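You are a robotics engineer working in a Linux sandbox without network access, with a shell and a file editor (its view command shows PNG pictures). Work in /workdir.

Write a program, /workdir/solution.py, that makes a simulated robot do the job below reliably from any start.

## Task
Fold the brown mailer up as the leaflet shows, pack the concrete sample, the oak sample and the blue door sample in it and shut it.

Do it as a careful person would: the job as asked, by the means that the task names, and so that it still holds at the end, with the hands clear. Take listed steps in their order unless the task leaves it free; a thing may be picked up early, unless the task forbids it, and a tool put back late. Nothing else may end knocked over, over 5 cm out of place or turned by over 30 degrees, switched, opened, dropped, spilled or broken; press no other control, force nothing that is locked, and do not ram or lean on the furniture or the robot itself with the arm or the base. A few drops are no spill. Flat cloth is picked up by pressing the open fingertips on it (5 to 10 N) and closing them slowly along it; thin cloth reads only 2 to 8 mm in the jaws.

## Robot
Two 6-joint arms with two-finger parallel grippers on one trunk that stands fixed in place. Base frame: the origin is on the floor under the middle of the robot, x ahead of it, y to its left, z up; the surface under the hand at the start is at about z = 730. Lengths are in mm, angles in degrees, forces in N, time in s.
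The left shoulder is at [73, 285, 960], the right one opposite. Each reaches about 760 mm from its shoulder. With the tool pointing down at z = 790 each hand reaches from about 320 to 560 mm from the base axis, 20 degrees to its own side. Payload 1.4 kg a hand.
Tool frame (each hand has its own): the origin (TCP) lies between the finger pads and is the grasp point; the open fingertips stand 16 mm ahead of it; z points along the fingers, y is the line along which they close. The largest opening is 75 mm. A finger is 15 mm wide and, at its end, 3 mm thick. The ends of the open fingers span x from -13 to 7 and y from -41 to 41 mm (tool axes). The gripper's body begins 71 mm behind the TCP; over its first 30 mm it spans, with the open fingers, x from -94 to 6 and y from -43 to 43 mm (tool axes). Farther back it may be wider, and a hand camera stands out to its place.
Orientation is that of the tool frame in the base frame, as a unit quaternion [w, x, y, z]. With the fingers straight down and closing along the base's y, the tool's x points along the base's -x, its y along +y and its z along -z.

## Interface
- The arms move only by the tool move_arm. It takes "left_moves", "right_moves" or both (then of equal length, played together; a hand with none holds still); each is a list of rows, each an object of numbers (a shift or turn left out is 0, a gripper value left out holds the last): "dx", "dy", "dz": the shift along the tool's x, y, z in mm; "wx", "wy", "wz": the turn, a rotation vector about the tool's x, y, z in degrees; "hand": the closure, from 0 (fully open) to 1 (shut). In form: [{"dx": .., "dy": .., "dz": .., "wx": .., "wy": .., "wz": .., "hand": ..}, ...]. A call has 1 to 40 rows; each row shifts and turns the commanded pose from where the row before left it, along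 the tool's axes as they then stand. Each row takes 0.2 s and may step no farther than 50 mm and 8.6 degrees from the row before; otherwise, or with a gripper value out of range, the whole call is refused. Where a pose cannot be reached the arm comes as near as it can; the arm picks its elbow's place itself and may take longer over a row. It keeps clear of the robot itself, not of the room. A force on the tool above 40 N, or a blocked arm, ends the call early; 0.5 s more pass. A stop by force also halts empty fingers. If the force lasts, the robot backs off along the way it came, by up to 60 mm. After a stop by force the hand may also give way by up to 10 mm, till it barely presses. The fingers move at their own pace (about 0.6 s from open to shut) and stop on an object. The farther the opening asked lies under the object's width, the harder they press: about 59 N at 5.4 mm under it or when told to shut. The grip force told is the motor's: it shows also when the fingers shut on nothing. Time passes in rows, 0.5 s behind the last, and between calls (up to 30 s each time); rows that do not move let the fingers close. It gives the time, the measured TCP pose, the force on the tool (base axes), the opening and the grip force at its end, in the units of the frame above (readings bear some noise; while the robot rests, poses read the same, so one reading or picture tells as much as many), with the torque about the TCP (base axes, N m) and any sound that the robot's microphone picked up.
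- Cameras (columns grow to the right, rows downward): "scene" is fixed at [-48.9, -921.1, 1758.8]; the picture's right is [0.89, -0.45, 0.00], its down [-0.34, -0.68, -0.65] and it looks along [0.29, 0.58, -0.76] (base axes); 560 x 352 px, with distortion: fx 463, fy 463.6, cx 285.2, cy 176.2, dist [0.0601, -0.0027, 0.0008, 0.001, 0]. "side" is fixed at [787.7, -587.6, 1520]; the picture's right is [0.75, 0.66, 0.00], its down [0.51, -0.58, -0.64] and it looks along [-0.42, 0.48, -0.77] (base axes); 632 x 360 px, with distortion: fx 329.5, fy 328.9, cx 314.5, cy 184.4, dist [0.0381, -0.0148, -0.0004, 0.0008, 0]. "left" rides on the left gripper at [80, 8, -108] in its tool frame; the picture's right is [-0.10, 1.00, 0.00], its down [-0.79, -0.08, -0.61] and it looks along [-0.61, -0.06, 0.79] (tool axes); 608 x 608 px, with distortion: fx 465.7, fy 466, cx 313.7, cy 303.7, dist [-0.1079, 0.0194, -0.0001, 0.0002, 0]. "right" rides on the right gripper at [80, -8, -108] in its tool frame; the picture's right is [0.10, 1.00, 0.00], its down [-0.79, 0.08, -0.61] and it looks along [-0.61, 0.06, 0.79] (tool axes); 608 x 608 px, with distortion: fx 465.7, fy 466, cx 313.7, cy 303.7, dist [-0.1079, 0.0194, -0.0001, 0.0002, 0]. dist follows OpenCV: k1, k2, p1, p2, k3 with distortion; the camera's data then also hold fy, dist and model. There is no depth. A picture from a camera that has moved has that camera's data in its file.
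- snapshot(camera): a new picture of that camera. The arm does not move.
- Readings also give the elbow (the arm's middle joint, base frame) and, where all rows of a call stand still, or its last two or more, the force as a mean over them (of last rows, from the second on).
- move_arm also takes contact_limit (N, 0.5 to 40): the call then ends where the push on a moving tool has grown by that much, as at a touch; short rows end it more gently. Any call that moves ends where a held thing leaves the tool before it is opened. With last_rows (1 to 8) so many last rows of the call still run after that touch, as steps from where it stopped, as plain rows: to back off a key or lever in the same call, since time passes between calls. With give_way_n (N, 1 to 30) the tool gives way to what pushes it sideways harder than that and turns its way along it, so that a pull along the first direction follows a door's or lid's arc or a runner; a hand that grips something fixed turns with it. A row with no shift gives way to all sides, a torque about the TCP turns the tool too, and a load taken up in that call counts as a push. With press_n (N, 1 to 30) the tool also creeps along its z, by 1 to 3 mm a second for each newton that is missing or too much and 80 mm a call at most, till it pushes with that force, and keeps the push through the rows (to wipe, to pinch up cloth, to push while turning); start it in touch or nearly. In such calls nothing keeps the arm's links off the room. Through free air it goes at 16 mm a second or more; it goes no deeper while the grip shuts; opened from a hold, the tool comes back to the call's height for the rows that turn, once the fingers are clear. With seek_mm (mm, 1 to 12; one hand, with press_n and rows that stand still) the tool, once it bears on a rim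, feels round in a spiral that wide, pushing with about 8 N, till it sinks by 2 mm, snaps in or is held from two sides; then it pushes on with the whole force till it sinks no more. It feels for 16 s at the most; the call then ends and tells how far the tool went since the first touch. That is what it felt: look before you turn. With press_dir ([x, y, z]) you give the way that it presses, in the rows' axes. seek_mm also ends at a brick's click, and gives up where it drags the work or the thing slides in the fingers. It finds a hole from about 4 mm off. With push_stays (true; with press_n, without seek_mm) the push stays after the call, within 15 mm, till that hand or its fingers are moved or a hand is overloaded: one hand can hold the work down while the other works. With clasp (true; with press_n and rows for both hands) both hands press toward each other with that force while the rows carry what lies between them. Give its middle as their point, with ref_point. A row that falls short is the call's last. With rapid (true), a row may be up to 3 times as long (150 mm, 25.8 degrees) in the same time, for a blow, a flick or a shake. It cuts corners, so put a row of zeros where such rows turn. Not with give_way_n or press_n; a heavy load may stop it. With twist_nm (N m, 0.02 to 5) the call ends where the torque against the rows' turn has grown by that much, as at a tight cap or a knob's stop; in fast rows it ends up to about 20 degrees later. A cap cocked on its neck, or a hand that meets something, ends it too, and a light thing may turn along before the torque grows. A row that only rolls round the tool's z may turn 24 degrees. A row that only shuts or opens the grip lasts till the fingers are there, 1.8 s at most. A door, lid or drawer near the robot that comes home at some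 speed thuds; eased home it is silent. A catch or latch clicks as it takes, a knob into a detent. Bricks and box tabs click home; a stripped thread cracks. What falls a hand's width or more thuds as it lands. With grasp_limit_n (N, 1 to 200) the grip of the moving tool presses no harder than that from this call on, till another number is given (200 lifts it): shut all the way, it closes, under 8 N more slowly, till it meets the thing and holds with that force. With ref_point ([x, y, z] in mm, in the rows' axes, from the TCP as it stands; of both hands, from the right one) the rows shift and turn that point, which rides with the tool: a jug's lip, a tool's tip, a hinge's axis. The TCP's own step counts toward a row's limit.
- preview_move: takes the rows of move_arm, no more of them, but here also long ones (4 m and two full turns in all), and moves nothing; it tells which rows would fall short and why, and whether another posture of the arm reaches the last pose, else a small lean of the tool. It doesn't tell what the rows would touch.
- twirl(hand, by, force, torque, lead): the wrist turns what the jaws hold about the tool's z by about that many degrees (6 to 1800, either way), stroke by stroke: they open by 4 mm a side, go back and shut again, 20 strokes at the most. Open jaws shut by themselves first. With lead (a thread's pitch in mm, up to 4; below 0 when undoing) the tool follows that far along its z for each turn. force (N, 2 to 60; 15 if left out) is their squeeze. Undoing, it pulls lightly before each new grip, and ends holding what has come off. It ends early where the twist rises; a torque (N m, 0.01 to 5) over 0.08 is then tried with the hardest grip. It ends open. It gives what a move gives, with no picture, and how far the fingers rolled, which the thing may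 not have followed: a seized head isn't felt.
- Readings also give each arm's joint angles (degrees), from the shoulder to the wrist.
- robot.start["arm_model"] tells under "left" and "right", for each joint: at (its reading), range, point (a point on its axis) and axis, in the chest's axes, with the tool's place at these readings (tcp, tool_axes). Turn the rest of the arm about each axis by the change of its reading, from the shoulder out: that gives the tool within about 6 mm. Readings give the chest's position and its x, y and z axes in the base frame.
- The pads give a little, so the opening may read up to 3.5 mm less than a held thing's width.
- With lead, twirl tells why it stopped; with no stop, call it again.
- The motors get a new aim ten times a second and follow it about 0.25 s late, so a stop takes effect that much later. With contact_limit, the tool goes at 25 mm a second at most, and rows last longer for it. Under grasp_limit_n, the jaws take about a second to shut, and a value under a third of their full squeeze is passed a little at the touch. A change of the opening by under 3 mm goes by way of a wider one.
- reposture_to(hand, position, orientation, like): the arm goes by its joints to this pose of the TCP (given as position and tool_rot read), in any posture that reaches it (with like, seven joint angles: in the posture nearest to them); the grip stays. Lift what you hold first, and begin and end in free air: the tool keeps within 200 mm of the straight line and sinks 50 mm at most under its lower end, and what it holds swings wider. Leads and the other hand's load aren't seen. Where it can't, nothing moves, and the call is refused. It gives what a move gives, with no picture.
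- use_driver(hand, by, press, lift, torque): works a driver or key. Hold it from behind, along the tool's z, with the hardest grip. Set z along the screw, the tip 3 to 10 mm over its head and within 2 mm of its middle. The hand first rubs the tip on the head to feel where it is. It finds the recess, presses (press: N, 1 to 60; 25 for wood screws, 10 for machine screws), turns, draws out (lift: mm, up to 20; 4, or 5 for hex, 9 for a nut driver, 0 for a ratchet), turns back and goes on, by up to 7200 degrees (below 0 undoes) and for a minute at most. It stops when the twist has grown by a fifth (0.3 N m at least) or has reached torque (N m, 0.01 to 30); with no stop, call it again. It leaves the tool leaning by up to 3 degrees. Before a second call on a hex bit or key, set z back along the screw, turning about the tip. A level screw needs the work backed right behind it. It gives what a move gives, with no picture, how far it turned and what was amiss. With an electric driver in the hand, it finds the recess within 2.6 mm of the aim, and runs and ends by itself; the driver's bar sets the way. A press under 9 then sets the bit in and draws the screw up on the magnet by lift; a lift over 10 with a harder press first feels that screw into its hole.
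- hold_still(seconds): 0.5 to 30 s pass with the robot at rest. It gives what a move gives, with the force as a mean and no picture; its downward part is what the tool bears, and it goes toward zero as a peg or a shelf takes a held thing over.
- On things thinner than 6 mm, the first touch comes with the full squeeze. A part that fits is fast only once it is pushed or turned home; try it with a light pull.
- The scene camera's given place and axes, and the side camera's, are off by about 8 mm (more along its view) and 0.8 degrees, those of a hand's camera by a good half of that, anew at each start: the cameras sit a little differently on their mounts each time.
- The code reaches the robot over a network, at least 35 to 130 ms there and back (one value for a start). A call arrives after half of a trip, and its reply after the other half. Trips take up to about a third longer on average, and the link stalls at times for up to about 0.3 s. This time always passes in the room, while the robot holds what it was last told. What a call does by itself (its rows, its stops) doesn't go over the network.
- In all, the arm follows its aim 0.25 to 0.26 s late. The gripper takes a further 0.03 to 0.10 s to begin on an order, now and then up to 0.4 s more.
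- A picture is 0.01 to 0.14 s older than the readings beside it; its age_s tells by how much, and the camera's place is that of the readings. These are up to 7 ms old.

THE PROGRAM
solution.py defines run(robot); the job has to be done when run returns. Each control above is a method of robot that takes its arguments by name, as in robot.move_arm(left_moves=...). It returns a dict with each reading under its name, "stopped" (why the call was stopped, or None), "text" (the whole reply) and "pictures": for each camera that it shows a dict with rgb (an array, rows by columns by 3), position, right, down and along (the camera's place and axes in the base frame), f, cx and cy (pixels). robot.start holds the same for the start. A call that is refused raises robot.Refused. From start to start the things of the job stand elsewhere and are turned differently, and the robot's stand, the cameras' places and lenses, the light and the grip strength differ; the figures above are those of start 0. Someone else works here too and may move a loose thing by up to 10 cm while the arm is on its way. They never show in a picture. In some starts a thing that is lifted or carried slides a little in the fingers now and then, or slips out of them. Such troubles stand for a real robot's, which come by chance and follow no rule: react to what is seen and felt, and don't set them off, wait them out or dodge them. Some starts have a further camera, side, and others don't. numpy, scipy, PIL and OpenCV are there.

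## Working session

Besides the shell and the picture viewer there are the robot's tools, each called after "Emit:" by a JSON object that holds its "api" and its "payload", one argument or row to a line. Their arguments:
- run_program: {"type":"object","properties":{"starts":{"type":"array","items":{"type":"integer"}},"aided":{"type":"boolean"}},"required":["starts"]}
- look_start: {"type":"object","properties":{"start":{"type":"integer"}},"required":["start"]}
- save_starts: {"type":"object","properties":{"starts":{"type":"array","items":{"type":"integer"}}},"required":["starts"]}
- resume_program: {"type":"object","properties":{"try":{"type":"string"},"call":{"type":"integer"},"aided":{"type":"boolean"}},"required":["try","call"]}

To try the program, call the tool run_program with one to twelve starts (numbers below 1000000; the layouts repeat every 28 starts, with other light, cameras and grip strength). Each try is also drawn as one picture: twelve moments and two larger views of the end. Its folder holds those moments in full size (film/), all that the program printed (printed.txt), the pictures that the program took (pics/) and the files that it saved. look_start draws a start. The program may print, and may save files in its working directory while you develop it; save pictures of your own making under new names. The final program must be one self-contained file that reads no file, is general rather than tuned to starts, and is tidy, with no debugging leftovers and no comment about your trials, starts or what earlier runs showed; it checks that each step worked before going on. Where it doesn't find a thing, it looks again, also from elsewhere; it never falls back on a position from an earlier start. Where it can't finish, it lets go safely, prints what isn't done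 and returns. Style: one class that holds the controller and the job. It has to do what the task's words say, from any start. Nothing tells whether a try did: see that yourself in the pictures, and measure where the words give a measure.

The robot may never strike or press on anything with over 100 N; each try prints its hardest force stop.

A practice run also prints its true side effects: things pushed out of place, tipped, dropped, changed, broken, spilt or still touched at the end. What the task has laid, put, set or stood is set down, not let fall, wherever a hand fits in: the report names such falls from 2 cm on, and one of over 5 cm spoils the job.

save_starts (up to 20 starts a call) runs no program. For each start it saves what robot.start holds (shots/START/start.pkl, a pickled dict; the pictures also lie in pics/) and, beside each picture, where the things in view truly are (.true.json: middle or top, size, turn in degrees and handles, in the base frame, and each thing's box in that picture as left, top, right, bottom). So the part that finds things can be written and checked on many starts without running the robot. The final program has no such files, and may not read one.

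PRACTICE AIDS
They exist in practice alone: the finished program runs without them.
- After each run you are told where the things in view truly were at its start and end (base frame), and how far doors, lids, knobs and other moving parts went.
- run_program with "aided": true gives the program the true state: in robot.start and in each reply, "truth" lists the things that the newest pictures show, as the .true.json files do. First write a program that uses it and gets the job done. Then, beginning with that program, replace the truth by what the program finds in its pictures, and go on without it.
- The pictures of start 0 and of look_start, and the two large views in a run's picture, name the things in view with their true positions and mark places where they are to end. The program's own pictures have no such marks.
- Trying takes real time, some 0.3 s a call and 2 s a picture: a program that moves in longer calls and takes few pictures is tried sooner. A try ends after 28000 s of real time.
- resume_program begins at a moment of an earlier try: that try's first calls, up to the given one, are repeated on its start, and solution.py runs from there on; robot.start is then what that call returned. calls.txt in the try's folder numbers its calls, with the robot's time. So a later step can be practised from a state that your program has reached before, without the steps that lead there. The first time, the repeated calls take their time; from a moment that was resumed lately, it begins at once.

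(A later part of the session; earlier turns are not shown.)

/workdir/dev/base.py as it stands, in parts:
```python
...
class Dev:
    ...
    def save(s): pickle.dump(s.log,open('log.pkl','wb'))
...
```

```bash
cd /workdir && sed -n 371,730p dev/job.py
```

```text
            print(f"The {name} sample slipped out over the box and is not on the table, so it lies in the box.")
            self.packed.append(name)
        self.lost_over_box &= set(self.packed)
        self.free = np.max([chart(cam, cam["mat"]) for cam in cams], 0) > 0.5
        for place in self.samples.values():
            self.free |= footprint(place, (12, 12))

    def clutter(self, name, place, grown):
        """How many of the map's cells round a place for a sample are taken by other things."""
        taken = ~self.free & ~footprint(self.samples[name], (20, 20))
        for other in self.samples.keys() - {name}:
            taken |= footprint(self.samples[other], (0, 0))
        return int(taken[footprint(place, grown)].sum())

    def hard_to_grasp(self, name):
        return self.failed_grasps[name] > 1 or self.clutter(name, self.samples[name], (-20, 12)) > 2

    def grasp_ease(self, pose):
        return min(self.ease("left", knot) for knot in (pose, raised(pose, 50), backed(pose, 55), backed(pose, 90)))

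    def best_style(self, place, leans=(PACKING_LEAN, 14, 0, 42), tilts=(0, -9, 9)):
        """The way to grasp a sample that leaves the arm the most ease, and that ease."""
        best = (-np.inf, None)
        for style in [(end, lean, tilt) for tilt in tilts for lean in leans for end in (0, 180)]:
            pose = grasp_pose(place, style)
            best = max(best, (self.grasp_ease(pose), style))
            if best[0] > 8:
                break
        return best

    def packing_style(self, place):
        return self.best_style(place, (PACKING_LEAN,), (0,))

    def free_spot(self, name, style):
        """A free place beside the work from which a sample can go into the box.

        For one that lies in the blank's way, a place to grasp it anew at will do, or any place beside the work."""
        def first_fit(spots, margins, style, packable=True):
            return next((spot for spot in spots if self.clutter(name, spot, margins) < 3
                         and self.grasp_ease(grasp_pose(spot, style)) > 3
                         and (not packable or self.packing_style(spot)[0] > 6)), None)

        base, urgent = self.arms["left"]["point"][0], room_to_work(self.samples[name]) < -6 and not self.locked
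        spots = [np.array([x, y, np.degrees(np.arctan2(y - base[1], x - base[0])) - style[0]])
                 for x in range(264, 660, 12) for y in range(-100, 350, 10)]
        beside = [spot for spot in spots if room_to_work(spot) > 4]
        beside.sort(key=lambda spot: room_to_work(spot) + 0.2 * spot[0] + 60 * (spot[0] not in PARKING_X))
        spot = first_fit(beside, (12, 26), style)
        if spot is None and (urgent or self.locked):
            spot = first_fit(beside, (4, 18), style)
        if spot is None and urgent and first_fit(beside, (6, 20), (style[0], PACKING_LEAN, 0)) is not None:
            spot = first_fit(sorted(spots, key=lambda spot: np.linalg.norm(spot[:2] - (420, 100))), (12, 26), style)
        return first_fit(beside, (4, 18), style, False) if spot is None and urgent else spot

    def close_look(self, name, pose):
        """Measure a sample from just behind the pose that grasps it."""
        self.fly("left", backed(pose, 90), 69.0)
        cam, before = self.view("left"), self.samples[name]
        self.samples[name], shows = fit_sample([cam], SAMPLE_COLOURS[name], (self.box, self.folds), before)
        self.log_sample(name, shows, cam)  # dev
        if shows < 0.45 or np.linalg.norm((self.samples[name] - before)[:2]) > 25:
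            raise Setback(f"the {name} sample is not where it was")

    def holds_sample(self):
        return self.opening["left"] == SHUT and 40 < self.now["left_grip_width"] < 54

    def set_sample_down(self, pose):
        self.stroke("left", [raised(pose, 12)], step=20, carrying=True)
        self.stroke("left", [pose, (*pose[:2], -2 * EZ)], step=5, carrying=True)
        if not self.holds_sample():
            raise Setback("the sample slipped out")
        if self.height_over("left", pose) > (25 if self.lost_over_box else 9):
            raise Setback("the sample rests on something")
        self.stroke("left", [pose] * 2, 52.0)

    def empty_hand(self):
        """Lower a sample that is still held till it rests on something, and open the fingers round it."""
        if self.holds_sample():
            tip, tool, _ = self.tip_pose("left")
            with suppress(Setback):
                self.stroke("left", [(np.r_[tip[:2], TABLE + 5], tool, NO_PUSH)], step=6, carrying=True, contact_limit=20)
            with suppress(Setback):
                self.stroke("left", [self.tip_pose("left")] * 2, 54.0)

    def grasp(self, name, style):
        self.failed_grasps[name] += 1
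        self.close_look(name, grasp_pose(self.samples[name], style))
        pose = grasp_pose(self.samples[name], style)
        self.stroke("left", [raised(pose, 24)], step=25)
        self.stroke("left", [pose], step=8, grasp_limit_n=200)
        self.stroke("left", [pose], SHUT)
        if not self.holds_sample():
            raise Setback(f"the fingers missed the {name} sample")
        self.failed_grasps[name] = 0
        return pose

    def transfer(self, name, style, goal, above):
        """Pick a sample up and set it down at a pose, by way of poses above. If that fails, put it back."""
        pose = self.grasp(name, style)
        way = [raised(pose, 40), *above]
        try:
            self.stroke("left", way, step=25, carrying=True)
            self.set_sample_down(goal)
        except Setback:
            here = self.tip_pose("left")
            if self.holds_sample():
                nearest = np.argmin([np.linalg.norm((knot[0] - here[0])[:2]) for knot in way])
                self.stroke("left", [raised(here, max(way[nearest][0][2] - here[0][2], 0)), *way[nearest::-1]], step=25)
                self.set_sample_down(pose)
            elif self.locked and self.over_floor(here[0]):
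                self.lost_over_box.add(name)
            raise

    def nudge(self, name):
        """Slide a sample with the fingertips to where the hand can grasp it."""
        place = self.samples[name]

        def promise(shift):
            clutter = self.clutter(name, place + shift / 2, (2, 2)) + self.clutter(name, place + shift, (6, 20))
            return min(self.best_style(place + shift, tilts=(0,))[0], 8) - clutter / 2 - np.linalg.norm(shift) / 100

        shift = max((rot(EZ, bearing) @ [length, 0, 0] for length in (55, 110) for bearing in range(0, 360, 30)), key=promise)
        points = np.linspace([*place[:2], TABLE + 18], [*(place + shift)[:2], TABLE + 18], 8) + 8 * unit(shift)
        tools = [self.upright("left", points[0]), *(leaning(-22, y, camera) for y in (-20, 0) for camera in (90, 270))]
        tool = max(tools, key=lambda tool: min(6, *(self.ease("left", (points[i], tool)) for i in (0, -1))))
        self.log("nudge", name, place, shift, [self.ease("left", (points[i], tool)) for i in (0, -1)])  # dev
        self.drag({"left": [(point, tool) for point in points]}, 5.0)
        self.failed_grasps[name] = 0
        self.samples[name] = place + shift

    def set_aside(self, name):
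        """Move a sample to a free spot, or else nearer to the hand. Tells whether it was moved."""
        ease, style = self.best_style(self.samples[name])
        if ease < 2 or self.hard_to_grasp(name):
            self.nudge(name)
            self.find_samples()
            return True
        spot = self.free_spot(name, style)
        self.log("aside", name, self.samples[name], round(ease), style, spot)  # dev
        if spot is None:
            return False
        goal = grasp_pose(spot, style)
        self.transfer(name, style, goal, [raised(goal, 40)])
        self.samples[name] = spot
        self.stroke("left", [raised(goal, 30)], step=15)
        self.close_look(name, goal)
        return True

    def despite_trouble(self, what, step, tries):
        """Repeat a step with the samples till it tells that it is done. After a setback, find them again."""
        for _ in range(tries):
            try:
                if step():
                    return
            except Setback as trouble:
                print(f"While I tried to {what}: {trouble}")
                self.empty_hand()
                if self.tip_pose("left")[0][2] < TABLE + 90:
                    with suppress(Setback):
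                        self.stroke("left", [self.tip_pose("left")], max(self.opening["left"], 52.0))
                        self.stroke("left", [raised(self.tip_pose("left"), 100)], step=20)
                self.look()
                self.find_samples()
        raise Setback(f"I could not {what}")

    def clear_one(self):
        """Set aside one sample that lies in the blank's way or cannot be grasped for packing. Tells if none is left."""
        awkward = [name for name, place in self.samples.items() if room_to_work(place) < -6 or self.packing_style(place)[0] < 3]
        return not any(map(self.set_aside, sorted(awkward, key=lambda name: -self.best_style(self.samples[name])[0])))

    def pack_one(self):
        """Bring the first sample that can be moved into the box, or nearer to it. Tells if none is left."""
        self.bring_to("packing")
        for name, place in self.samples.items():
            ease, style = self.packing_style(place)
            if ease >= 1 and not self.hard_to_grasp(name):
                self.put_in(name, style)
                break
            if self.set_aside(name):
                break
        return not self.samples

    def put_in(self, name, style):
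        if len(self.packed) == 2 and not self.lost_over_box:
            self.spread()
        turn, shift = box_frame(self.box)
        beside, goal = (grasp_pose([*(turn @ point + shift)[:2], self.box[2]], (0, PACKING_LEAN, 0), TABLE + CARD)
                        for point in ([-25, 225, 0], [0, SLOTS[len(self.packed)], 0]))
        self.transfer(name, style, goal, [raised(beside, 45), raised(beside, 112), raised(goal, 112)])
        self.packed.append(name)
        del self.samples[name]
        self.stroke("left", [raised(goal, 30), raised(goal, 110)], step=20)
        self.keep_inside()  # dev
        self.look()

    def spread(self):
        """Part the two samples in the box with the backs of the fingers."""
        pose = self.at([1, SLOTS[2], 11], (PACKING_LEAN, 0, 180))
        self.fly("left", raised(pose, 100), 7.5)
        self.stroke("left", [raised(pose, 20), pose], step=15)
        self.glide("left", [(pose, width) for width in (25, 35, 42, 47, 51)])
        self.stroke("left", [pose], 37.0)
        self.stroke("left", [raised(pose, 110)], step=25)
        self.look()

    def gather(self, side):
        """Draw an outer sample toward the middle one, so that the lid's wing finds room beside it."""
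        y = SIGN[side]
        self.drag({side: [self.at([-4, out * y, 19], (0, 0, 180 - 90 * y))[:2] for out in (62, 58, 55)]}, 5.0, 110)
        self.look()
        return True

    def pack(self):
        self.bring_to("packing")
        self.find_samples()
        self.despite_trouble("pack the samples", self.pack_one, 16)
        self.mark("placed")  # dev
        for side in HANDS:
            self.despite_trouble("draw the samples together", lambda: self.gather(side), 2)
        self.keep_inside()  # dev
        self.mark("packed")  # dev

    # ---- shutting
    def tuck_grip(self, hand, lid, lean, back=0.0, behind=0.0, force=0.0):
        """The pose in which the jaws hold the tuck flap, with the lid and the flap at these angles from upright."""
        point = panel_point("tuck", [290 + back, 64 * SIGN[hand], HINGE_Z - behind], dict(back=88, lid=lid + 2, tuck=lean - lid))
        return self.at(point, (lean, 0, 180 - 90 * SIGN[hand]), -force * EZ)

    def grip_tuck(self, hand):
        """Pinch the tuck flap, which holds the lid and presses the box down."""
        self.bring_to("packing")
        lid = self.folds["back"] + self.folds["lid"] - 90
        behind = 33 * np.sin(np.radians(26 - lid - self.folds["tuck"]))
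        self.fly(hand, self.tuck_grip(hand, lid, 26, 55, behind), OPEN)
        self.stroke(hand, [self.tuck_grip(hand, lid, 26, 0, behind)], step=15)
        self.glide(hand, [(self.tuck_grip(hand, lid, 26), 14)], 4)
        self.stroke(hand, [self.tuck_grip(hand, lid, 26)], SHUT)
        self.stroke(hand, [self.tuck_grip(hand, lid, 26, force=6), self.tuck_grip(hand, -14, 26, force=8)])

    def fold_wing(self, side):
        self.grip_tuck(OTHER[side])
        y, wing = SIGN[side], side + " wing"
        knots = [(wing, (202, (92.5 + reach) * y), {"back": 88, "lid": -12, wing: angle}, (x, across * y, 180 + 60 * y))
                 for angle, reach, x, across in WING_SWEEP]
        ready = face_point(*knots[0], gap=18)
        self.fly(side, self.at(ready + [0, 40 * y, 20], knots[0][3]), SHUT)
        self.stroke(side, [self.at(ready, knots[0][3])])
        self.follow(side, knots)
        self.stroke(side, [self.at(face_point(*knots[-1]), knots[-1][3], 3 * EX)])
        self.follow(side, knots[-2:2:-1])
        self.lift_off([side])
        self.let_go(OTHER[side])

    def bend_tuck(self):
        """Crease the tuck flap forward, and leave the lid leaning forward."""
        self.grip_tuck("left")
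        self.stroke("left", [self.tuck_grip("left", -18, 50, force=3), self.tuck_grip("left", -26, 76)])
        self.wait(3)
        self.stroke("left", [self.tuck_grip("left", -12, 56, force=3), self.tuck_grip("left", 24, 78, force=5)])
        self.wait(2)
        self.stroke("left", [self.tuck_grip("left", 8, 62, force=2)])
        self.let_go("left")

    def clasp_lid(self, lid, tuck, reach, lean, slack, along=0.0, down=0.0):
        """The pose in which one fingertip lies on the tuck flap while the other trails over the lid."""
        folds = dict(back=89, lid=lid, tuck=tuck)
        across, normal = rot(EY, -lean) @ EX, panel_frames(folds)["lid"][0][:, 2]
        touch, crease = panel_point("tuck", [254 + reach, 0, 0], folds), panel_point("lid", [254, 0, 0], folds)
        opening = min(max(((crease - touch) @ normal + slack) / (across @ normal), (crease - touch) @ across + slack), OPEN)
        return self.at(touch + across * opening / 2 + 3 * EX, (lean, 0, 270), [along, 0, -down]), opening

    def shut_lid(self):
        """Steer the tuck flap inside the front wall and press the lid down, while the left hand backs the box up."""
        def behind(gap):
            return self.at(face_point("back", (82, 28), dict(back=90), (-10, -62, 180), gap), (-10, -62, 180))

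        def on_lid(lid, push=NO_PUSH):
            return self.at(panel_point("lid", [192, 0, 0], dict(back=89, lid=lid)) - 39 * EX, (0, 0, 270), push)

        self.bring_to("packing")
        lid, tuck = self.folds["back"] + self.folds["lid"] - 89, self.folds["tuck"]
        self.fly("left", raised(behind(25), 40), SHUT)
        self.stroke("left", [behind(12), behind(-2)], step=6)
        start, opening = self.clasp_lid(lid, tuck, 44, 26, 25)
        self.fly("right", raised(start, 35), opening)
        self.stroke("right", [raised(start, 8), start])
        self.steer("right", [*(self.clasp_lid(*row) for row in LID_SWEEP if row[0] > min(lid, 50)),
                             (on_lid(83, [-4, 0, -6]), OPEN), (on_lid(91, [-6, 0, -12]), OPEN)])
        self.stroke("right", [on_lid(91, -12 * EZ)], step=6)
        self.wait(DWELL)
        self.stroke("right", [on_lid(88), raised(on_lid(90), 60)])
        self.lift_off(["left"])

    def press_lid(self):
        """Press the lid home near its front edge, and feel how far above its seat it stays."""
        angles = np.linspace(self.folds["back"] + self.folds["lid"] - 97, 90, 4)
        *arc, pose = (self.at(panel_point("lid", [235, 0, 0], dict(back=90, lid=lid)), (0, 0, 270)) for lid in angles)
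        self.fly("right", raised(arc[0], 40), SHUT)
        self.stroke("right", [*arc, pose, (*pose[:2], -(12 if np.isinf(self.lid_gap) else 22) * EZ)], step=6)
        self.wait(DWELL)
        self.stroke("right", [(*pose[:2], -3 * EZ)])
        self.lid_gap = self.height_over("right", pose)
        self.log("gap", self.lid_gap)  # dev
        self.lift_off(["right"])

    def lid_down(self):
        return self.folds["back"] + self.folds["lid"] > 166

    def tucked(self):
        """Whether the lid is so low, and its flap bent so far, that the flap must stand inside the front wall."""
        return self.lid_down() or (self.folds["back"] + self.folds["lid"] > 150 and self.folds["tuck"] > 94)

    def close_lid(self):
        self.achieve("bring the lid down", self.tucked, self.shut_lid, {"back": 89, "lid": 90, "tuck": 88})
        self.press_lid()

    def shut(self):
        for side in HANDS:
            wing = side + " wing"
            self.achieve(f"fold the {wing} in", lambda: self.folds[wing] > 70, lambda: self.fold_wing(side),
                         {wing: 88, "back": 88, "lid": -6, "tuck": 25})
        self.mark("wings")  # dev
        self.achieve("bend the tuck flap", lambda: self.folds["tuck"] > 38, self.bend_tuck, {"back": 90, "lid": 8, "tuck": 49})
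        self.mark("bent")  # dev
        self.achieve("shut the lid", lambda: self.lid_down() and self.lid_gap < 5, self.close_lid, {"lid": 90, "tuck": 88})

    # ---- the job
    def prepare(self):
        for hand in HANDS:
            self.synchronise(hand, self.joints(hand))
        self.park()
        self.find_blank()
        self.take_sights((-85, -45, 0, 45, 85))
        self.mark("sighted")  # dev
        self.find_samples()
        self.despite_trouble("move the samples out of the blank's way", self.clear_one, 12)
        self.look()
        self.mark("cleared")  # dev

    def work(self):
        stages = [(self.prepare, None), (self.fold_tray, "folding the mailer"), (self.pack, "packing the samples"),
                  (self.shut, "shutting the mailer")]
        for index, (stage, _) in enumerate(stages):
            try:
                stage()
            except Setback as reason:
                print(f"Stopped: {reason}. Not done: {', '.join(name for _, name in stages[index:] if name)}.")
                self.withdraw()
                with suppress(Setback):
                    self.park()
                return
        print("The mailer is folded, packed and shut.")
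```

```bash
cd /workdir && cat dev/devx.py dev/x.py dev/dry.py dev/off.py; ls runs | tail -22
```

```text
import pickle, time, os, traceback
np.set_printoptions(suppress=True, linewidth=250, precision=1)
SHORT = {'front wall': 'front', 'back wall': 'back', 'lid': 'lid', 'tuck flap': 'tuck'}
for _s in ('left', 'right'):
    for _a, _b in (('front ear', 'front ear'), ('back ear', 'back ear'), ('outer wall', 'outer'), ('wall top', 'top'), ('inner wall', 'inner'), ('lid wing', 'wing')):
        SHORT[_s + ' ' + _a] = _s + ' ' + _b
ABBR = lambda k: k.replace('left ', 'L').replace('right ', 'R').replace('front ear', 'fe').replace('back ear', 'be').replace('outer', 'o').replace('inner', 'i').replace('wing', 'w').replace('top', 't')
def slim(c): return {**{k: c[k] for k in ('at', 'axes', 'f', 'c', 'dist')}, 'png': cv2.imencode('.png', c['rgb'])[1]}
def fat(c): return read_colours(dict(c, rgb=cv2.imdecode(c['png'], 1)))
class Halt(Exception): pass


class Dev(MailerJob):
    cheat = False; stop = None; nlook = 0; tf = {}; things = {}; _a = {}

    def log(s, *a):
        with open('log.txt', 'a') as f: print('%.0f' % s.now['time'], *a, file=f)

    def absorb(s):
        tr = s.now.get('truth', [])
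        s.tf = {**s.tf, **{SHORT[t['name'][13:]]: t['now'] for t in tr if t['name'][13:] in SHORT}}
        s.things = {**s.things, **{t['name']: t for t in tr}}

    def thing(s, name): return next((t for k, t in s.things.items() if k.startswith(name)), None)

    def tbox(s):
        t = s.things.get('brown mailer')
        if t: return np.array([t['centre'][0], t['centre'][1], (t['yaw'] + 270) % 360 - 180])

    def boxoff(s):
        if s.tbox() is None: return np.zeros(3)
        d = s.tbox() - s.box; return np.r_[rot(EZ, s.box[2])[:2, :2].T @ d[:2], wrap(d[2])]

    def picture(s, camera):
        c = super().picture(camera); s.absorb(); return c

    def play(s, paths, openings=None, carrying=False, **o):
        try: super().play(paths, openings, carrying, **o)
        finally: s.note(traceback.extract_stack()[-4:-1], list(paths))

    def wait(s, t): super().wait(t); s.note([], [])

    def note(s, st, hands):
        s.absorb(); f = lambda v: '(%.0f %.0f %.0f)' % tuple(v); R, t = box_frame(s.box)
        o = ['   ' + '>'.join(x.name for x in st[-3:] if x.name not in ('stroke', '<lambda>', 'achieve'))]
        for h in hands:
            tip = s.tip_at(h, s.joints(h))[0]
            o += [h[0] + f(R.T @ (tip - t)), 'e' + f(R.T @ (tip - s.tip_pose(h)[0])), 'F' + f(R.T @ s.now[h + '_contact_force']), 'w%.0f' % s.now[h + '_grip_width']]
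        a = {ABBR(k): round(v) for k, v in s.tf.items()}; ch = {k: v for k, v in a.items() if v != s._a.get(k, 0)}; s._a = a
        d = s.boxoff()
        if abs(d - s.__dict__.get('_d', 0)).max() > 1.2: o += ['box' + f(d)]; s._d = d
        if s.things.get('brown mailer', {}).get('tilt', 0) > 0: o += ['tilt%d' % s.things['brown mailer']['tilt']]
        s.log(*o, ' '.join('%s=%d' % kv for kv in ch.items()), s.now.get('stopped') or '', *[l for l in s.now['text'].split('\n') if 'heard' in l])

    def keep(s, cams, hoped, hands):
        s.nlook += 1
        pickle.dump(dict(cams=[slim(c) for c in cams], hoped=hoped, hands=hands, box=s.box, folds=s.folds, former=s.former, tbox=s.tbox(), tf=s.tf,
                         backdrop={h: np.packbits(v) if np.ndim(v) else 0 for h, v in s.backdrop.items()}), open('look%02d.pkl' % s.nlook, 'wb'))

    def compare(s, agree, hoped):
        e = {k: s.folds[k] - v for k, v in s.tf.items()}
        s.log('LOOK', s.nlook, s.box, 'off', s.boxoff(), 'n', agree, ' '.join('%s=%.0f%+.0f' % (ABBR(k), s.tf[k], v) for k, v in e.items() if abs(v) > 3 or k in hoped))
        if s.cheat:
            s.folds = s.former = {**s.folds, **s.tf}
            if abs(s.boxoff()).max() > 8: s.box = s.tbox(); s.log('CHEAT box')

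    def soff(s, name, p):
        t = s.thing(name)
        return '' if not t else '%.0f,%.0f/%.0f' % (*(p[:2] - np.array(t['centre'][:2])), wrap(2 * (p[2] - t['yaw'] - 90)) / 2)

    def keep_samples(s, cams, found):
        s.log('SAMPLES', *['| %s %s %s' % (n, s.soff(n, f[0][0]) if f else '', ' '.join('%.2f' % x[1] for x in f)) for n, f in found.items()])
        pickle.dump(dict(cams=[slim(c) for c in cams], box=s.box, folds=s.folds, things=s.things), open('samples%04d.pkl' % s.now['time'], 'wb'))

    def log_sample(s, name, shows, cam): s.log('close', name, s.samples[name], s.soff(name, s.samples[name]), '%.2f' % shows)

    def keep_inside(s):
        c = s.view('left'); pickle.dump(dict(cams=[slim(c)], box=s.box, folds=s.folds, things=s.things), open('inside%04d.pkl' % s.now['time'], 'wb'))
        s.log('inside', s.inside())

    def inside(s):
        if s.tbox() is None: return ''
        R, t = box_frame(s.tbox())
        return ' '.join('%s%s/%.0f/%d' % (n[:3], R.T @ (x['centre'] - t), wrap(2 * (x['yaw'] + 90 - s.tbox()[2])) / 2, x['tilt']) for n in SAMPLE_COLOURS for x in [s.thing(n)] if x)

    def mark(s, name):
        s.wait(.5); d = {k: v for k, v in s.__dict__.items() if k not in ('robot', 'now', 'stop', 'cheat')}; d['_t'] = s.now['time']
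        pickle.dump(d, open(name + '.pkl', 'wb')); s.log('MARK', name, s._a)
        if name == s.stop: raise Halt

    def go(s, *stages):
        try:
            for f in stages: f()
        except Halt: pass
        except Exception: print(traceback.format_exc()[-900:])
        print('t%.0f' % s.now['time'], {k: v for k, v in s._a.items() if v})


def resume(robot):
    import base64, zlib
    d = Dev.__new__(Dev); d.__dict__.update(pickle.loads(zlib.decompress(base64.b64decode(STATE)))); d.robot = robot; d.now = dict(robot.start)
    return d


def run(robot):
    d = Dev(robot); d.go(d.work)
exec(open('off.py').read())
import vis,sys
class Dry(Dev):
    def log(s,*a):
        if a[0] in ('MISS','MISS fly','CROWDED','nudge'): print('  ',s.step,*a)
        if a[0]=='STEP': s.step=a[1]
        if a[0]=='slide': print('s%d/%d%s'%(a[2],a[3],'' if len(a[4])==2 else '*'),end=' ')
        if a[0]=='aside': print('aside',a[1],np.round(a[2]),a[3],a[4],None if a[5] is None else np.round(a[5]),end=' ')
    step='';rows=0
    def play(s,paths,openings=None,carrying=False,**o):
        s.rows+=max(map(len,paths.values()))+2.5
        for h,p in paths.items():
            s.aim[h]=p[-1]; s.now[h+'_joint angles']=np.insert(p[-1],2,0)
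            if openings is not None: s.opening[h]=float(np.atleast_1d(openings)[-1]); s.now[h+'_grip_width']=max(s.opening[h],47)
    def synchronise(s,h,q): pass
    def wait(s,t): s.rows+=5*t
    def lacking(s,h,a=0): s.clicks+=1; return NO_PUSH
    def look(s,hoped=None,hands=HANDS):
        s.former,s.folds=s.folds,{**s.folds,**(hoped or {})}; s.park(hands); s.former=s.folds
    def find_blank(s): pass
    def take_sights(s,r): pass
    def note_backdrop(s): pass
    def keep_inside(s): pass
    def mark(s,n): pass
    def find_samples(s): s.watch_from("left",BENCH_VIEWS[3]); s.free=(MAP[...,1]<295)&(MAP[...,0]>200)&(paint(MAP.shape[:2],np.split(cells(placed(OUTLINES,s.box,s.folds)),OUTLINE_ENDS))==0)
    def close_look(s,name,pose): s.fly("left", backed(pose, 90), 69.0)
for k in map(int,sys.argv[1:]):
    class R: start=pickle.load(open(f'/workdir/shots/{k}/start.pkl','rb'))
    d=Dry(R); T=vis.truth(k); R_,t=vis.truepose(T); d.box=np.array([*t[:2],np.degrees(np.arctan2(R_[1,0],R_[0,0]))])
    d.samples={n:np.array([*t['centre'][:2],t['yaw']+90]) for n in SAMPLE_COLOURS for kk,t in T.items() if kk.startswith(n)}
    t0=time.time(); print('start',k); d.work(); print(round(d.rows/5),'s sim',round(time.time()-t0),'s cpu')
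import pickle,glob
exec(''.join(open('/workdir/dev/'+f).read() for f in ['core.py','model.py','see.py','plan.py','ctl.py','job.py','devx.py']))
Dev.log=lambda s,*a:print(*a)
def load(run,name):
    d=Dev.__new__(Dev); d.__dict__.update(pickle.load(open(glob.glob('/workdir/runs/%s*'%run)[0]+'/'+name+'.pkl','rb'))); return d
def fresh(s):
    class R: start=pickle.load(open(f'/workdir/shots/{s}/start.pkl','rb'))
    return Dev(R)
065_start0
066_start5
067_start29
067_start30
067_start31
067_start34
067_start35
067_start36
067_start37
067_start39
068_start28
068_start32
068_start33
068_start38
068_start40
068_start48
068_start50
068_start52
068_start54
068_start55
068_start65
068_start67
```

```bash
cd /workdir/runs/068_start67 && grep -n -E "close |SAMPLES|aside|nudge" log.txt | cut -c1-200 | head -30; ls pics | wc -l; grep -n snapshot calls.txt | sed -n 18,40p | cut -c1-100
```

```text
37:79 SAMPLES | concrete 0,-3/-1 0.80 0.22 0.04 | oak -0,-4/0 0.79 0.53 0.28 | blue -2,-6/-1 0.78 0.30 0.02
38:79 aside blue [707.5 117.  129.8] 12 (180, 42, 9) [ 648.   140.  -195.2]
40:96 close blue [711.5 113.  129.8] 2,-10/-1 0.86
44:103    set_aside>transfer l(25 338 44) e(-2 1 -2) F(5 0 -1) w48  
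48:107    clear_one>set_aside l(26 340 34) e(-0 3 -2) F(0 1 -1) w52  
49:108    set_aside>close_look>fly l(-30 315 70) e(1 -0 -2) F(4 -0 -1) w69  
50:108 close blue [ 660.   139.5 -196.7] 4,-8/-1 0.83
392:836 SAMPLES | concrete 0,-3/0 0.82 0.29 0.04 | oak 0,-5/0 0.79 0.44 0.23 | blue -1,-6/1 0.80 0.29 0.02
394:847 close concrete [399.  234.5 114.8] 1,-6/-0 0.91
407:870 close oak [563.  199.5  33. ] -3,4/-3 0.22
416:892 SAMPLES | oak 0,-4/0 0.80 0.33 0.24 | blue 0,-5/-2 0.81 0.05 0.01
418:904 close oak [566.  195.   40.5] 0,0/4 0.00
427:926 SAMPLES | oak -1,-4/0 0.72 0.45 0.22 | blue -2,-4/3 0.75 0.04 0.00
428:926 nudge oak [565.  191.5  36. ] [27.5 47.6  0. ] [np.float64(32.3026482853922), np.float64(18.400325958464833)]
430:941    nudge>drag>press_on l(183 239 17) e(-1 1 -1) F(4 -1 10) w0  
431:943    set_aside>nudge>drag l(216 290 18) e(1 -1 0) F(4 -0 6) w0  
432:945    nudge>drag>lift_off l(205 293 65) e(-1 0 -2) F(5 0 -1) w0  
433:949    set_aside>find_samples>watch_from l(-197 198 249) e(-2 -1 -1) F(2 -0 -0) w75  
434:952    set_aside>find_samples>watch_from l(-114 284 254) e(-0 -1 0) F(1 -1 1) w75  
435:954    set_aside>find_samples>watch_from l(-78 198 474) e(-3 1 -1) F(1 -1 -1) w75  
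436:960    set_aside>find_samples>watch_from l(-96 376 258) e(-1 -1 -1) F(1 -1 1) w75  
437:960 SAMPLES | oak 0,-3/0 0.81 0.46 0.23 | blue -1,-5/1 0.79 0.04 0.02
439:973 close oak [595.5 240.5  36. ] 2,-2/0 0.89
459:1009 close blue [658.5 140.  163.5] 2,-8/-0 0.85
290
39:39 64.6 s snapshot
41:41 67.3 s snapshot
43:43 70.0 s snapshot
45:45 72.8 s snapshot
47:47 79.1 s snapshot
49:49 96.4 s snapshot
59:59 108.1 s snapshot
62:62 112.4 s snapshot
63:63 112.5 s snapshot
74:74 136.7 s snapshot
75:75 136.8 s snapshot
85:85 166.1 s snapshot
86:86 166.2 s snapshot
96:96 186.6 s snapshot
97:97 186.9 s snapshot
107:107 206.6 s snapshot
108:108 206.7 s snapshot
109:109 207.4 s snapshot
110:110 208.9 s snapshot
112:112 213.0 s snapshot
114:114 217.1 s snapshot
116:116 221.0 s snapshot
120:120 230.5 s snapshot
```

```bash
cd /workdir/runs/068_start67 && ls pics | head -5; grep -n snapshot calls.txt | awk '$2>840 && $2<980' | cut -c1-100; ls pics | awk -F_ '$1+0>300' | head -60 | tr '\n' ' '
```

```text
000_left.json
000_left.png
000_right.json
000_right.png
000_scene.json
439:439 846.8 s snapshot
448:448 862.9 s snapshot
451:451 866.4 s snapshot
452:452 866.5 s snapshot
454:454 870.4 s snapshot
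459:459 877.2 s snapshot
460:460 877.3 s snapshot
461:461 877.9 s snapshot
463:463 880.6 s snapshot
465:465 883.4 s snapshot
467:467 886.1 s snapshot
469:469 892.4 s snapshot
471:471 903.6 s snapshot
476:476 910.3 s snapshot
477:477 910.5 s snapshot
478:478 911.2 s snapshot
480:480 914.0 s snapshot
482:482 916.7 s snapshot
484:484 919.4 s snapshot
486:486 925.8 s snapshot
491:491 945.1 s snapshot
493:493 948.8 s snapshot
495:495 951.5 s snapshot
497:497 954.3 s snapshot
499:499 960.6 s snapshot
501:501 973.3 s snapshot
310_left.json 310_left.png 311_right.json 311_right.png 326_left.json 326_left.png 327_right.json 327_right.png 337_left.json 337_left.png 338_right.json 338_right.png 353_left.json 353_left.png 354_right.json 354_right.png 369_left.json 369_left.png 370_right.json 370_right.png 383_right.json 383_right.png 415_left.json 415_left.png 416_right.json 416_right.png 426_left.json 426_left.png 427_right.json 427_right.png 433_left.json 433_left.png 465_left.json 465_left.png 466_right.json 466_right.png 476_left.json 476_left.png 477_right.json 477_right.png 478_right.json 478_right.png 480_left.json 480_left.png 482_left.json 482_left.png 484_left.json 484_left.png 487_left.json 487_left.png 489_left.json 489_left.png 498_left.json 498_left.png 501_left.json 501_left.png 502_right.json 502_right.png 504_left.json 504_left.png 
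```

```bash
cd /workdir/runs/068_start67 && cat pics/433_left.json | head -c 600; echo; ls pics/*.png | sed 's/pics.//' | sort -n | tail -62 | tr '\n' ' '; sed -n 392,420p log.txt | cut -c1-170
```

```text
{"position": [207.0, 232.1, 1144.8], "right": [0.8572, 0.5131, 0.0444], "down": [0.2281, -0.4555, 0.8605], "along": [0.4618, -0.7275, -0.5074], "f": 465.7, "cx": 313.7, "cy": 303.7, "fy": 466.0, "dist": [-0.1079, 0.0194, -0.0001, 0.0002, 0], "model": "radial", "age_s": 0.032}
433_left.png 465_left.png 466_right.png 476_left.png 477_right.png 478_right.png 480_left.png 482_left.png 484_left.png 487_left.png 489_left.png 498_left.png 501_left.png 502_right.png 504_left.png 509_left.png 510_right.png 511_right.png 514_left.png 516_left.png 518_left.png 520_left.png 522_left.png 527_left.png 528_right.png 529_right.png 531_left.png 533_left.png 535_left.png 537_left.png 543_right.png 545_left.png 547_left.png 549_left.png 551_left.png 553_left.png 562_left.png 566_left.png 567_right.png 575_left.png 576_right.png 578_left.png 587_left.png 590_left.png 591_right.png 600_left.png 601_right.png 608_left.png 609_right.png 610_left.png 630_left.png 631_right.png 651_left.png 652_right.png 662_left.png 663_right.png 680_left.png 681_right.png 705_left.png 706_right.png 714_left.png 715_right.png 836 SAMPLES | concrete 0,-3/0 0.82 0.29 0.04 | oak 0,-5/0 0.79 0.44 0.23 | blue -1,-6/1 0.80 0.29 0.02
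847    grasp>close_look>fly l(-2 312 86) e(2 -1 1) F(-0 -0 1) w69  
847 close concrete [399.  234.5 114.8] 1,-6/-0 0.91
848    transfer>grasp l(16 270 32) e(0 -1 2) F(-1 -1 1) w69  
849    transfer>grasp l(15 271 8) e(-1 -0 2) F(0 -0 1) w69  
851    transfer>grasp l(15 270 7) e(-1 -0 1) F(-0 -0 1) w47  
857    put_in>transfer l(1 -36 119) e(-2 1 -2) F(-3 4 -1) w47  
858    transfer>set_sample_down l(1 -36 19) e(-2 1 -2) F(1 0 -1) w47  
860    transfer>set_sample_down l(1 -36 10) e(-2 1 1) F(-3 0 6) w47  
861    transfer>set_sample_down l(2 -37 8) e(-1 0 -1) F(-2 1 0) w52  
863    pack_one>put_in l(3 -38 117) e(1 -1 -2) F(-1 1 -1) w52  
863 inside con[ -5. -37.  11.]/-1/0 oak[182. 230.   8.]/36/0 blu[272. 183.   8.]/-16/0
866    look>park>watch_from l(-112 179 324) e(1 1 1) F(2 -1 0) w75  
866 LOOK 26 [383.6 -38.7  -0.2] off [0.4 3.7 0.2] n [0.3] front=86-0 Ri=92+5 Rt=88-4 back=87+1 tuck=15+3
870    grasp>close_look>fly l(152 207 88) e(2 1 3) F(-3 1 1) w69  
870 close oak [563.  199.5  33. ] -3,4/-3 0.22
871    pack>despite_trouble l(150 207 87) e(0 1 1) F(1 -0 0) w69  
873    pack>despite_trouble l(150 207 184) e(0 1 -1) F(-1 1 -1) w69  
876    look>park>watch_from l(-112 178 325) e(1 -1 1) F(0 -0 -1) w75  
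877 LOOK 27 [384.  -38.4  -0.1] off [-0.1  3.4  0.1] n [0.3] front=86+0 Ri=92+5 Rt=88-4 back=87+1 tuck=15+3
881    despite_trouble>find_samples>watch_from l(-195 197 251) e(-0 -2 2) F(1 0 1) w75  
883    despite_trouble>find_samples>watch_from l(-113 283 253) e(0 -2 -1) F(1 -1 0) w75  
886    despite_trouble>find_samples>watch_from l(-75 196 473) e(-1 -0 -2) F(-0 -0 0) w75  
892    despite_trouble>find_samples>watch_from l(-96 376 258) e(-1 -0 -1) F(-0 -0 -0) w75  
892 SAMPLES | oak 0,-4/0 0.80 0.33 0.24 | blue 0,-5/-2 0.81 0.05 0.01
904    grasp>close_look>fly l(151 204 86) e(1 -3 0) F(1 -0 -0) w69  
904 close oak [566.  195.   40.5] 0,0/4 0.00
904    pack>despite_trouble l(151 203 85) e(1 -4 -0) F(-1 0 1) w69  
906    pack>despite_trouble l(148 207 183) e(-2 0 -2) F(-3 1 -1) w69  
```

```bash
cd /workdir/runs/068_start67/pics && python -c "
from PIL import Image
ims=[Image.open(f) for f in ['504_left.png','522_left.png','553_left.png']]
W=Image.new('RGB',(1824,608))
for i,m in enumerate(ims): W.paste(m,(608*i,0))
W.resize((1368,456)).save('/tmp/a.png')"
```

```text
(no output)
```

View /tmp/a.png

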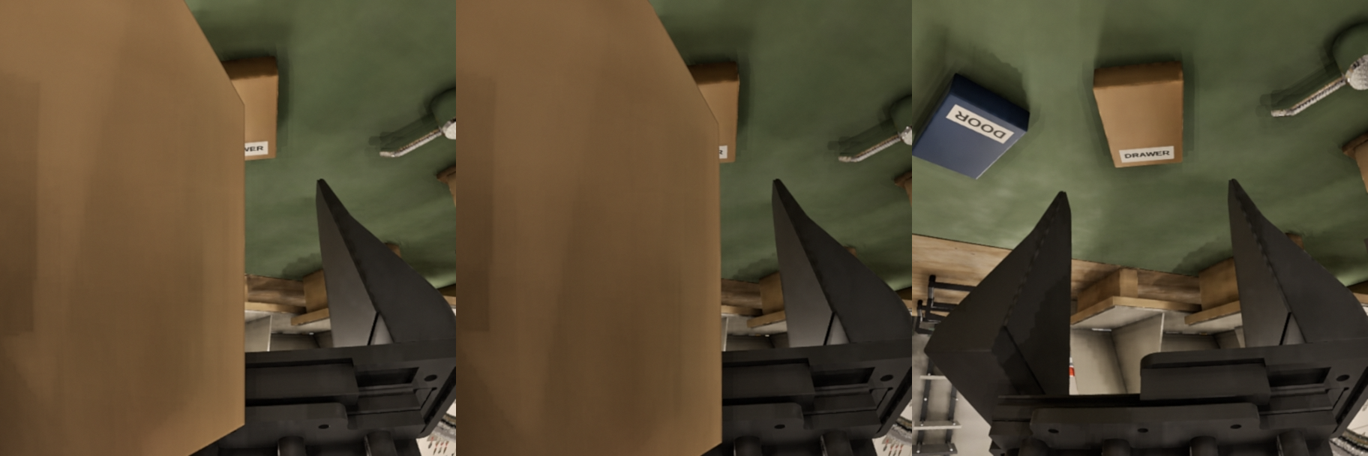

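```bash
cd /workdir/runs && for r in 068_start28 068_start33 068_start50 068_start38 068_start40; do echo == $r; grep -E "^[0-9]+ (nudge|aside|STOP|close|SAMPLES)" $r/log.txt | cut -c1-170 | head -24; done
```

```text
== 068_start28
79 SAMPLES | concrete 5,1/-0 0.94 0.38 0.37 | oak 6,2/-0 0.87 0.35 0.31 | blue 4,-0/-0 0.85 0.37
79 aside oak [539.  193.5  28.5] 54 (0, 28, 0) [360.  210.  -16.7]
93 close oak [539.  192.5  28.5] 6,0/-0 0.79
105 close oak [362.  208.  -16.7] 7,0/-1 0.91
105 aside blue [245.  -21.5  24.8] 9 (180, 28, 0) [ 456.   220.  -191.4]
110 close blue [244.  -20.5  24.8] 3,0/-0 0.90
125 close blue [ 457.5  218.  -192.2] 6,1/-1 0.79
125 aside concrete [243.   82.   31.5] 8 (180, 14, -9) [ 552.   190.  -192.6]
131 close concrete [241.5  82.   31.5] 4,1/-0 0.95
133 STOP a pose was out of reach left hand out of reach, approached as far as the arm can: row 3 (row 3: the arm would meet the robot's body; short by 6.0 mm and 0.0 degr
155 SAMPLES | concrete 4,0/-1 0.79 0.35 0.23 | oak 5,0/-0 0.85 0.32 0.32 | blue 6,1/2 0.84 0.32
155 nudge concrete [209. 158.  33.] [ 47.6 -27.5   0. ] [np.float64(38.47815650213828), np.float64(48.08897443004365)]
194 SAMPLES | concrete 4,1/1 0.95 0.40 0.37 | oak 5,1/1 0.82 0.36 0.33 | blue 6,2/-0 0.81 0.37
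194 aside concrete [243.5 138.   30.8] 8 (180, 14, -9) [ 552.   190.  -192.6]
205 close concrete [242.5 139.   29.2] 4,2/-1 0.96
207 STOP a pose was out of reach left hand out of reach, approached as far as the arm can: row 3 (row 3: the arm would meet the robot's body; short by 4.0 mm and 0.0 degr
229 SAMPLES | concrete 4,1/0 0.95 0.38 0.38 | oak 5,1/-0 0.84 0.33 0.32 | blue 6,1/0 0.84 0.37
229 aside concrete [243.5 138.   30. ] 8 (180, 14, -9) [ 552.   190.  -192.6]
241 close concrete [242.5 139.   30. ] 4,2/0 0.95
242 STOP a pose was out of reach left hand out of reach, approached as far as the arm can: row 3 (row 3: the arm would meet the robot's body; short by 6.0 mm and 0.0 degr
265 SAMPLES | concrete 4,2/0 0.96 0.43 0.38 | oak 6,1/-0 0.84 0.44 0.32 | blue 5,0/0 0.83 0.37
265 nudge concrete [243.5 138.5  30. ] [27.5 47.6  0. ] [np.float64(49.58410964569802), np.float64(43.8121167894069)]
301 SAMPLES | concrete 4,1/-1 0.96 0.40 0.32 | oak 6,1/-0 0.84 0.55 0.33 | blue 6,2/1 0.84 0.37
301 aside concrete [262.5 180.   30. ] 12 (0, 0, 9) [456.  310.    1.4]
== 068_start33
82 SAMPLES | concrete 1,-3/0 0.88 0.20 0.03 | oak 0,0/1 0.67 0.40 0.28 | blue 0,-4/-1 0.79 0.31
82 aside blue [443.5 104.  153. ] 52 (180, 28, 0) [ 456.   210.  -192.8]
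95 close blue [444.5 104.  153. ] 2,-4/-1 0.84
104 STOP stopped in row 3 (left hand): the held thing left the tool; the commanded pose is now the measured one
126 SAMPLES | concrete 2,-3/0 0.88 0.01 0.00 | oak 1,-2/0 0.74 0.42 0.29 | blue 2,-3/-1 0.85 0.33
126 nudge oak [194. 132. 102.] [55.  95.3  0. ] [np.float64(20.56968716962405), np.float64(38.433288972677175)]
163 SAMPLES | concrete 2,-2/1 0.88 0.17 0.07 | oak 1,-2/0 0.58 0.45 0.25 | blue 1,-3/-0 0.84 0.34
172 SAMPLES | concrete 2,-4/-0 0.90 0.12 0.00 | oak 2,-2/0 0.59 0.43 0.28 | blue 1,-3/-0 0.84 0.34
184 SAMPLES | concrete 2,-4/-0 0.90 0.12 0.00 | oak 2,-2/0 0.59 0.43 0.28 | blue 1,-3/-0 0.84 0.34
184 nudge oak [185.5 203.  121.5] [55.  95.3  0. ] [np.float64(12.071842363224386), np.float64(22.122993157685386)]
224 SAMPLES | concrete 1,-2/-0 0.85 0.18 0.00 | oak 2,-2/-0 0.83 0.36 0.28 | blue 1,-2/-2 0.81 0.31
224 aside oak [239.5 297.5 120.8] 8 (180, 0, 0) [ 360.   250.  -189.5]
234 close oak [239.5 296.  120.8] 2,-3/-0 0.85
247 close oak [ 359.   249.  -189.5] 1,-2/-0 0.84
995 SAMPLES | concrete 1,-3/0 0.88 0.35 0.22 | oak 1,-2/0 0.81 0.56 0.31 | blue 1,-2/1 0.82 0.33
1007 close concrete [280. 168.  63.] 0,-4/-1 0.94
1032 close oak [359. 249.  -9.] 1,-2/0 0.78
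1066 close blue [454.5 210.  165. ] 2,-4/-2 0.84
== 068_start50
85 SAMPLES | concrete 2,2/-1 0.89 0.28 0.17 | oak 3,2/-1 0.83 0.53 0.50 | blue -1,0/-1 0.86 0.34 0.11
85 aside blue [486.  205.5 123. ] 58 (180, 28, 0) [ 360.   210.  -196.7]
97 close blue [487.  205.5 124.5] 0,0/0 0.85
109 close blue [ 359.5  208.5 -196.7] -0,-0/0 0.84
109 aside concrete [261.5  53.  143.2] 18 (180, 0, -9) [ 456.   220.  -191.4]
112 close concrete [261.5  53.  143.2] 2,2/-1 0.91
125 close concrete [ 457.5  222.5 -190.6] 2,2/-1 0.89
125 aside oak [258.  202.5 132. ] 13 (180, 0, 0) [ 456.   310.  -178.5]
130 close oak [257.5 202.  132. ] 2,2/-1 0.84
144 STOP stopped in row 2 (left hand): the force on the tool passed its limit at 46 N (the readings are from after the stop); the commanded pose is now the measured one
148 STOP stopped in row 3 (left hand): the force on the tool passed its limit at 44 N (the readings are from after the stop); the commanded pose is now the measured one
150 STOP stopped in row 3 (left hand): the force on the tool passed its limit at 40 N (the readings are from after the stop); the commanded pose is now the measured one
154 STOP stopped in row 4 (left hand): the force on the tool passed its limit at 63 N (the readings are from after the stop); the commanded pose is now the measured one
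156 STOP stopped in row 3 (left hand): the force on the tool passed its limit at 40 N (the readings are from after the stop); the commanded pose is now the measured one
== 068_start38
82 SAMPLES | concrete -2,-4/-0 0.85 0.29 0.21 | oak -4,-6/2 0.84 0.32 0.28 | blue -4,-4/-1 0.77 0.30
82 aside blue [428.5 129.5 120. ] 52 (180, 28, 0) [ 360.   210.  -196.7]
94 close blue [429.5 128.  121.5] -2,-5/0 0.84
106 close blue [ 358.5  210.  -197.4] -2,-5/-0 0.82
106 aside concrete [248.  105.  100.5] 21 (180, 28, 0) [ 456.   210.  -192.8]
108 close concrete [247.  102.5 101.2] -3,-6/0 0.80
121 close concrete [ 464.5  210.  -192.8] 8,-6/0 0.70
888 SAMPLES | concrete -4,-4/2 0.80 0.27 0.10 | oak -3,-4/0 0.84 0.36 0.32 | blue -2,-5/-0 0.75 0.29
900 close concrete [454.5 212.  167.2] -2,-4/0 0.63
922 close oak [259. 212.  78.] -3,-6/0 0.86
959 close blue [358.  210.5 162.8] -3,-4/-0 0.83
== 068_start40
79 SAMPLES | concrete -1,-2/2 0.91 0.27 0.26 | oak -0,-2/2 0.86 0.48 0.30 | blue -1,-3/-1 0.84 0.36
79 aside concrete [532.  75. 171.] 57 (180, 28, 0) [ 360.   210.  -196.7]
91 close concrete [534.   76.  169.5] 1,-1/0 0.81
104 close concrete [ 359.5  211.  -196.7] 2,-4/0 0.91
104 aside blue [281.  110.  149.2] 21 (180, 0, 0) [ 456.   210.  -192.8]
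106 close blue [281.5 111.  150.8] -0,-2/1 0.89
118 close blue [ 458.5  212.  -192.1] 0,-3/1 0.89
118 aside oak [389.5  99.   55.5] 17 (0, 28, 0) [552.  190.  -12.6]
122 close oak [388.5 101.   55.5] -2,0/2 0.88
134 close oak [551.5 190.  -13.4] 2,-3/-0 0.79
876 SAMPLES | concrete -0,-2/1 0.90 0.32 0.14 | oak -2,-2/-0 0.78 0.47 0.26 | blue -0,-2/1 0.75 0.75 0.34
888 close concrete [357.5 212.  162.8] -0,-3/-0 0.85
908 close oak [550.  190.  167.2] 0,-3/0 0.76
944 close blue [457.5 212.  167.2] -0,-3/0 0.88
1023 STOP a pose was out of reach right hand out of reach, approached as far as the arm can: row 1 (row 1: the arm can't take that pose from this posture; short by 0.0 mm
```

```bash
cd /workdir/runs && grep -A14 "^131 close" 068_start28/log.txt | cut -c1-220; ls 068_start28 | head -30; tail -5 068_start28/printed.txt | cut -c1-250; grep -A8 "^95 close" 068_start33/log.txt | cut -c1-220
```

```text
131 close concrete [241.5  82.   31.5] 4,1/-0 0.95
133 STOP a pose was out of reach left hand out of reach, approached as far as the arm can: row 3 (row 3: the arm would meet the robot's body; short by 6.0 mm and 0.0 degrees)
134    transfer>grasp l(-61 398 35) e(-0 0 -0) F(0 0 -0) w69  
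134    prepare>despite_trouble l(-61 397 35) e(0 -0 -0) F(0 1 0) w69  
136    prepare>despite_trouble l(-61 398 135) e(0 -0 -1) F(0 -0 -2) w69  
139    look>park>watch_from l(-30 443 335) e(0 -1 -0) F(-0 -1 0) w75  
140 LOOK 1 [ 303.4 -318.5   -0. ] off [-4.4 -0.5  0. ] n [0.] 
143    despite_trouble>find_samples>watch_from l(-113 465 252) e(-0 -0 0) F(-1 1 -0) w75 box(-4 -0 0)  
146    despite_trouble>find_samples>watch_from l(-28 559 265) e(-0 -1 -0) F(1 -1 0) w75  
149    despite_trouble>find_samples>watch_from l(2 479 496) e(0 -0 -0) F(1 1 1) w75  
155    despite_trouble>find_samples>watch_from l(-8 662 273) e(-0 0 0) F(-1 -1 1) w75  
155 SAMPLES | concrete 4,0/-1 0.79 0.35 0.23 | oak 5,0/-0 0.85 0.32 0.32 | blue 6,1/2 0.84 0.32
155 nudge concrete [209. 158.  33.] [ 47.6 -27.5   0. ] [np.float64(38.47815650213828), np.float64(48.08897443004365)]
172    drag>press_on>fly l(-66 492 72) e(0 0 1) F(0 -0 2) w0  
174    nudge>drag>press_on l(-86 474 19) e(1 1 1) F(1 1 14) w0  
calls.txt
cleared.pkl
film
film.png
log.txt
look01.pkl
look02.pkl
look03.pkl
look04.pkl
look05.pkl
look06.pkl
pics
printed.txt
samples0079.pkl
samples0155.pkl
samples0193.pkl
samples0229.pkl
samples0264.pkl
samples0301.pkl
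sighted.pkl
solution.py
While I tried to move the samples out of the blank's way: a pose was out of reach
While I tried to move the mailer: stopped in row 12 (right hand): the force on the tool passed its limit at 45 N (the readings are from after the stop); the commanded pose is now the measured one
While I tried to move the mailer: stopped in row 15 (right hand): the force on the tool passed its limit at 40 N (the readings are from after the stop); the commanded pose is now the measured one
Stopped: stopped in row 13 (right hand): the arm was blocked; the commanded pose is now the measured one. Not done: folding the mailer, packing the samples, shutting the mailer.
t422 {}
95 close blue [444.5 104.  153. ] 2,-4/-1 0.84
97    transfer>grasp l(139 268 30) e(1 1 -0) F(-3 -0 1) w69  
98    transfer>grasp l(138 267 6) e(0 0 -0) F(1 0 1) w69  
100    transfer>grasp l(138 267 6) e(0 -0 -0) F(0 1 -0) w47  
102    set_aside>transfer l(128 374 47) e(-1 0 1) F(3 -0 -2) w47  
102    transfer>set_sample_down l(129 376 19) e(-1 2 1) F(0 -1 2) w38  
104 STOP stopped in row 3 (left hand): the held thing left the tool; the commanded pose is now the measured one
104    transfer>set_sample_down l(132 375 20) e(-0 -0 1) F(1 0 0) w0  
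105    prepare>despite_trouble l(132 375 19) e(0 0 0) F(-0 0 -0) w52  
```

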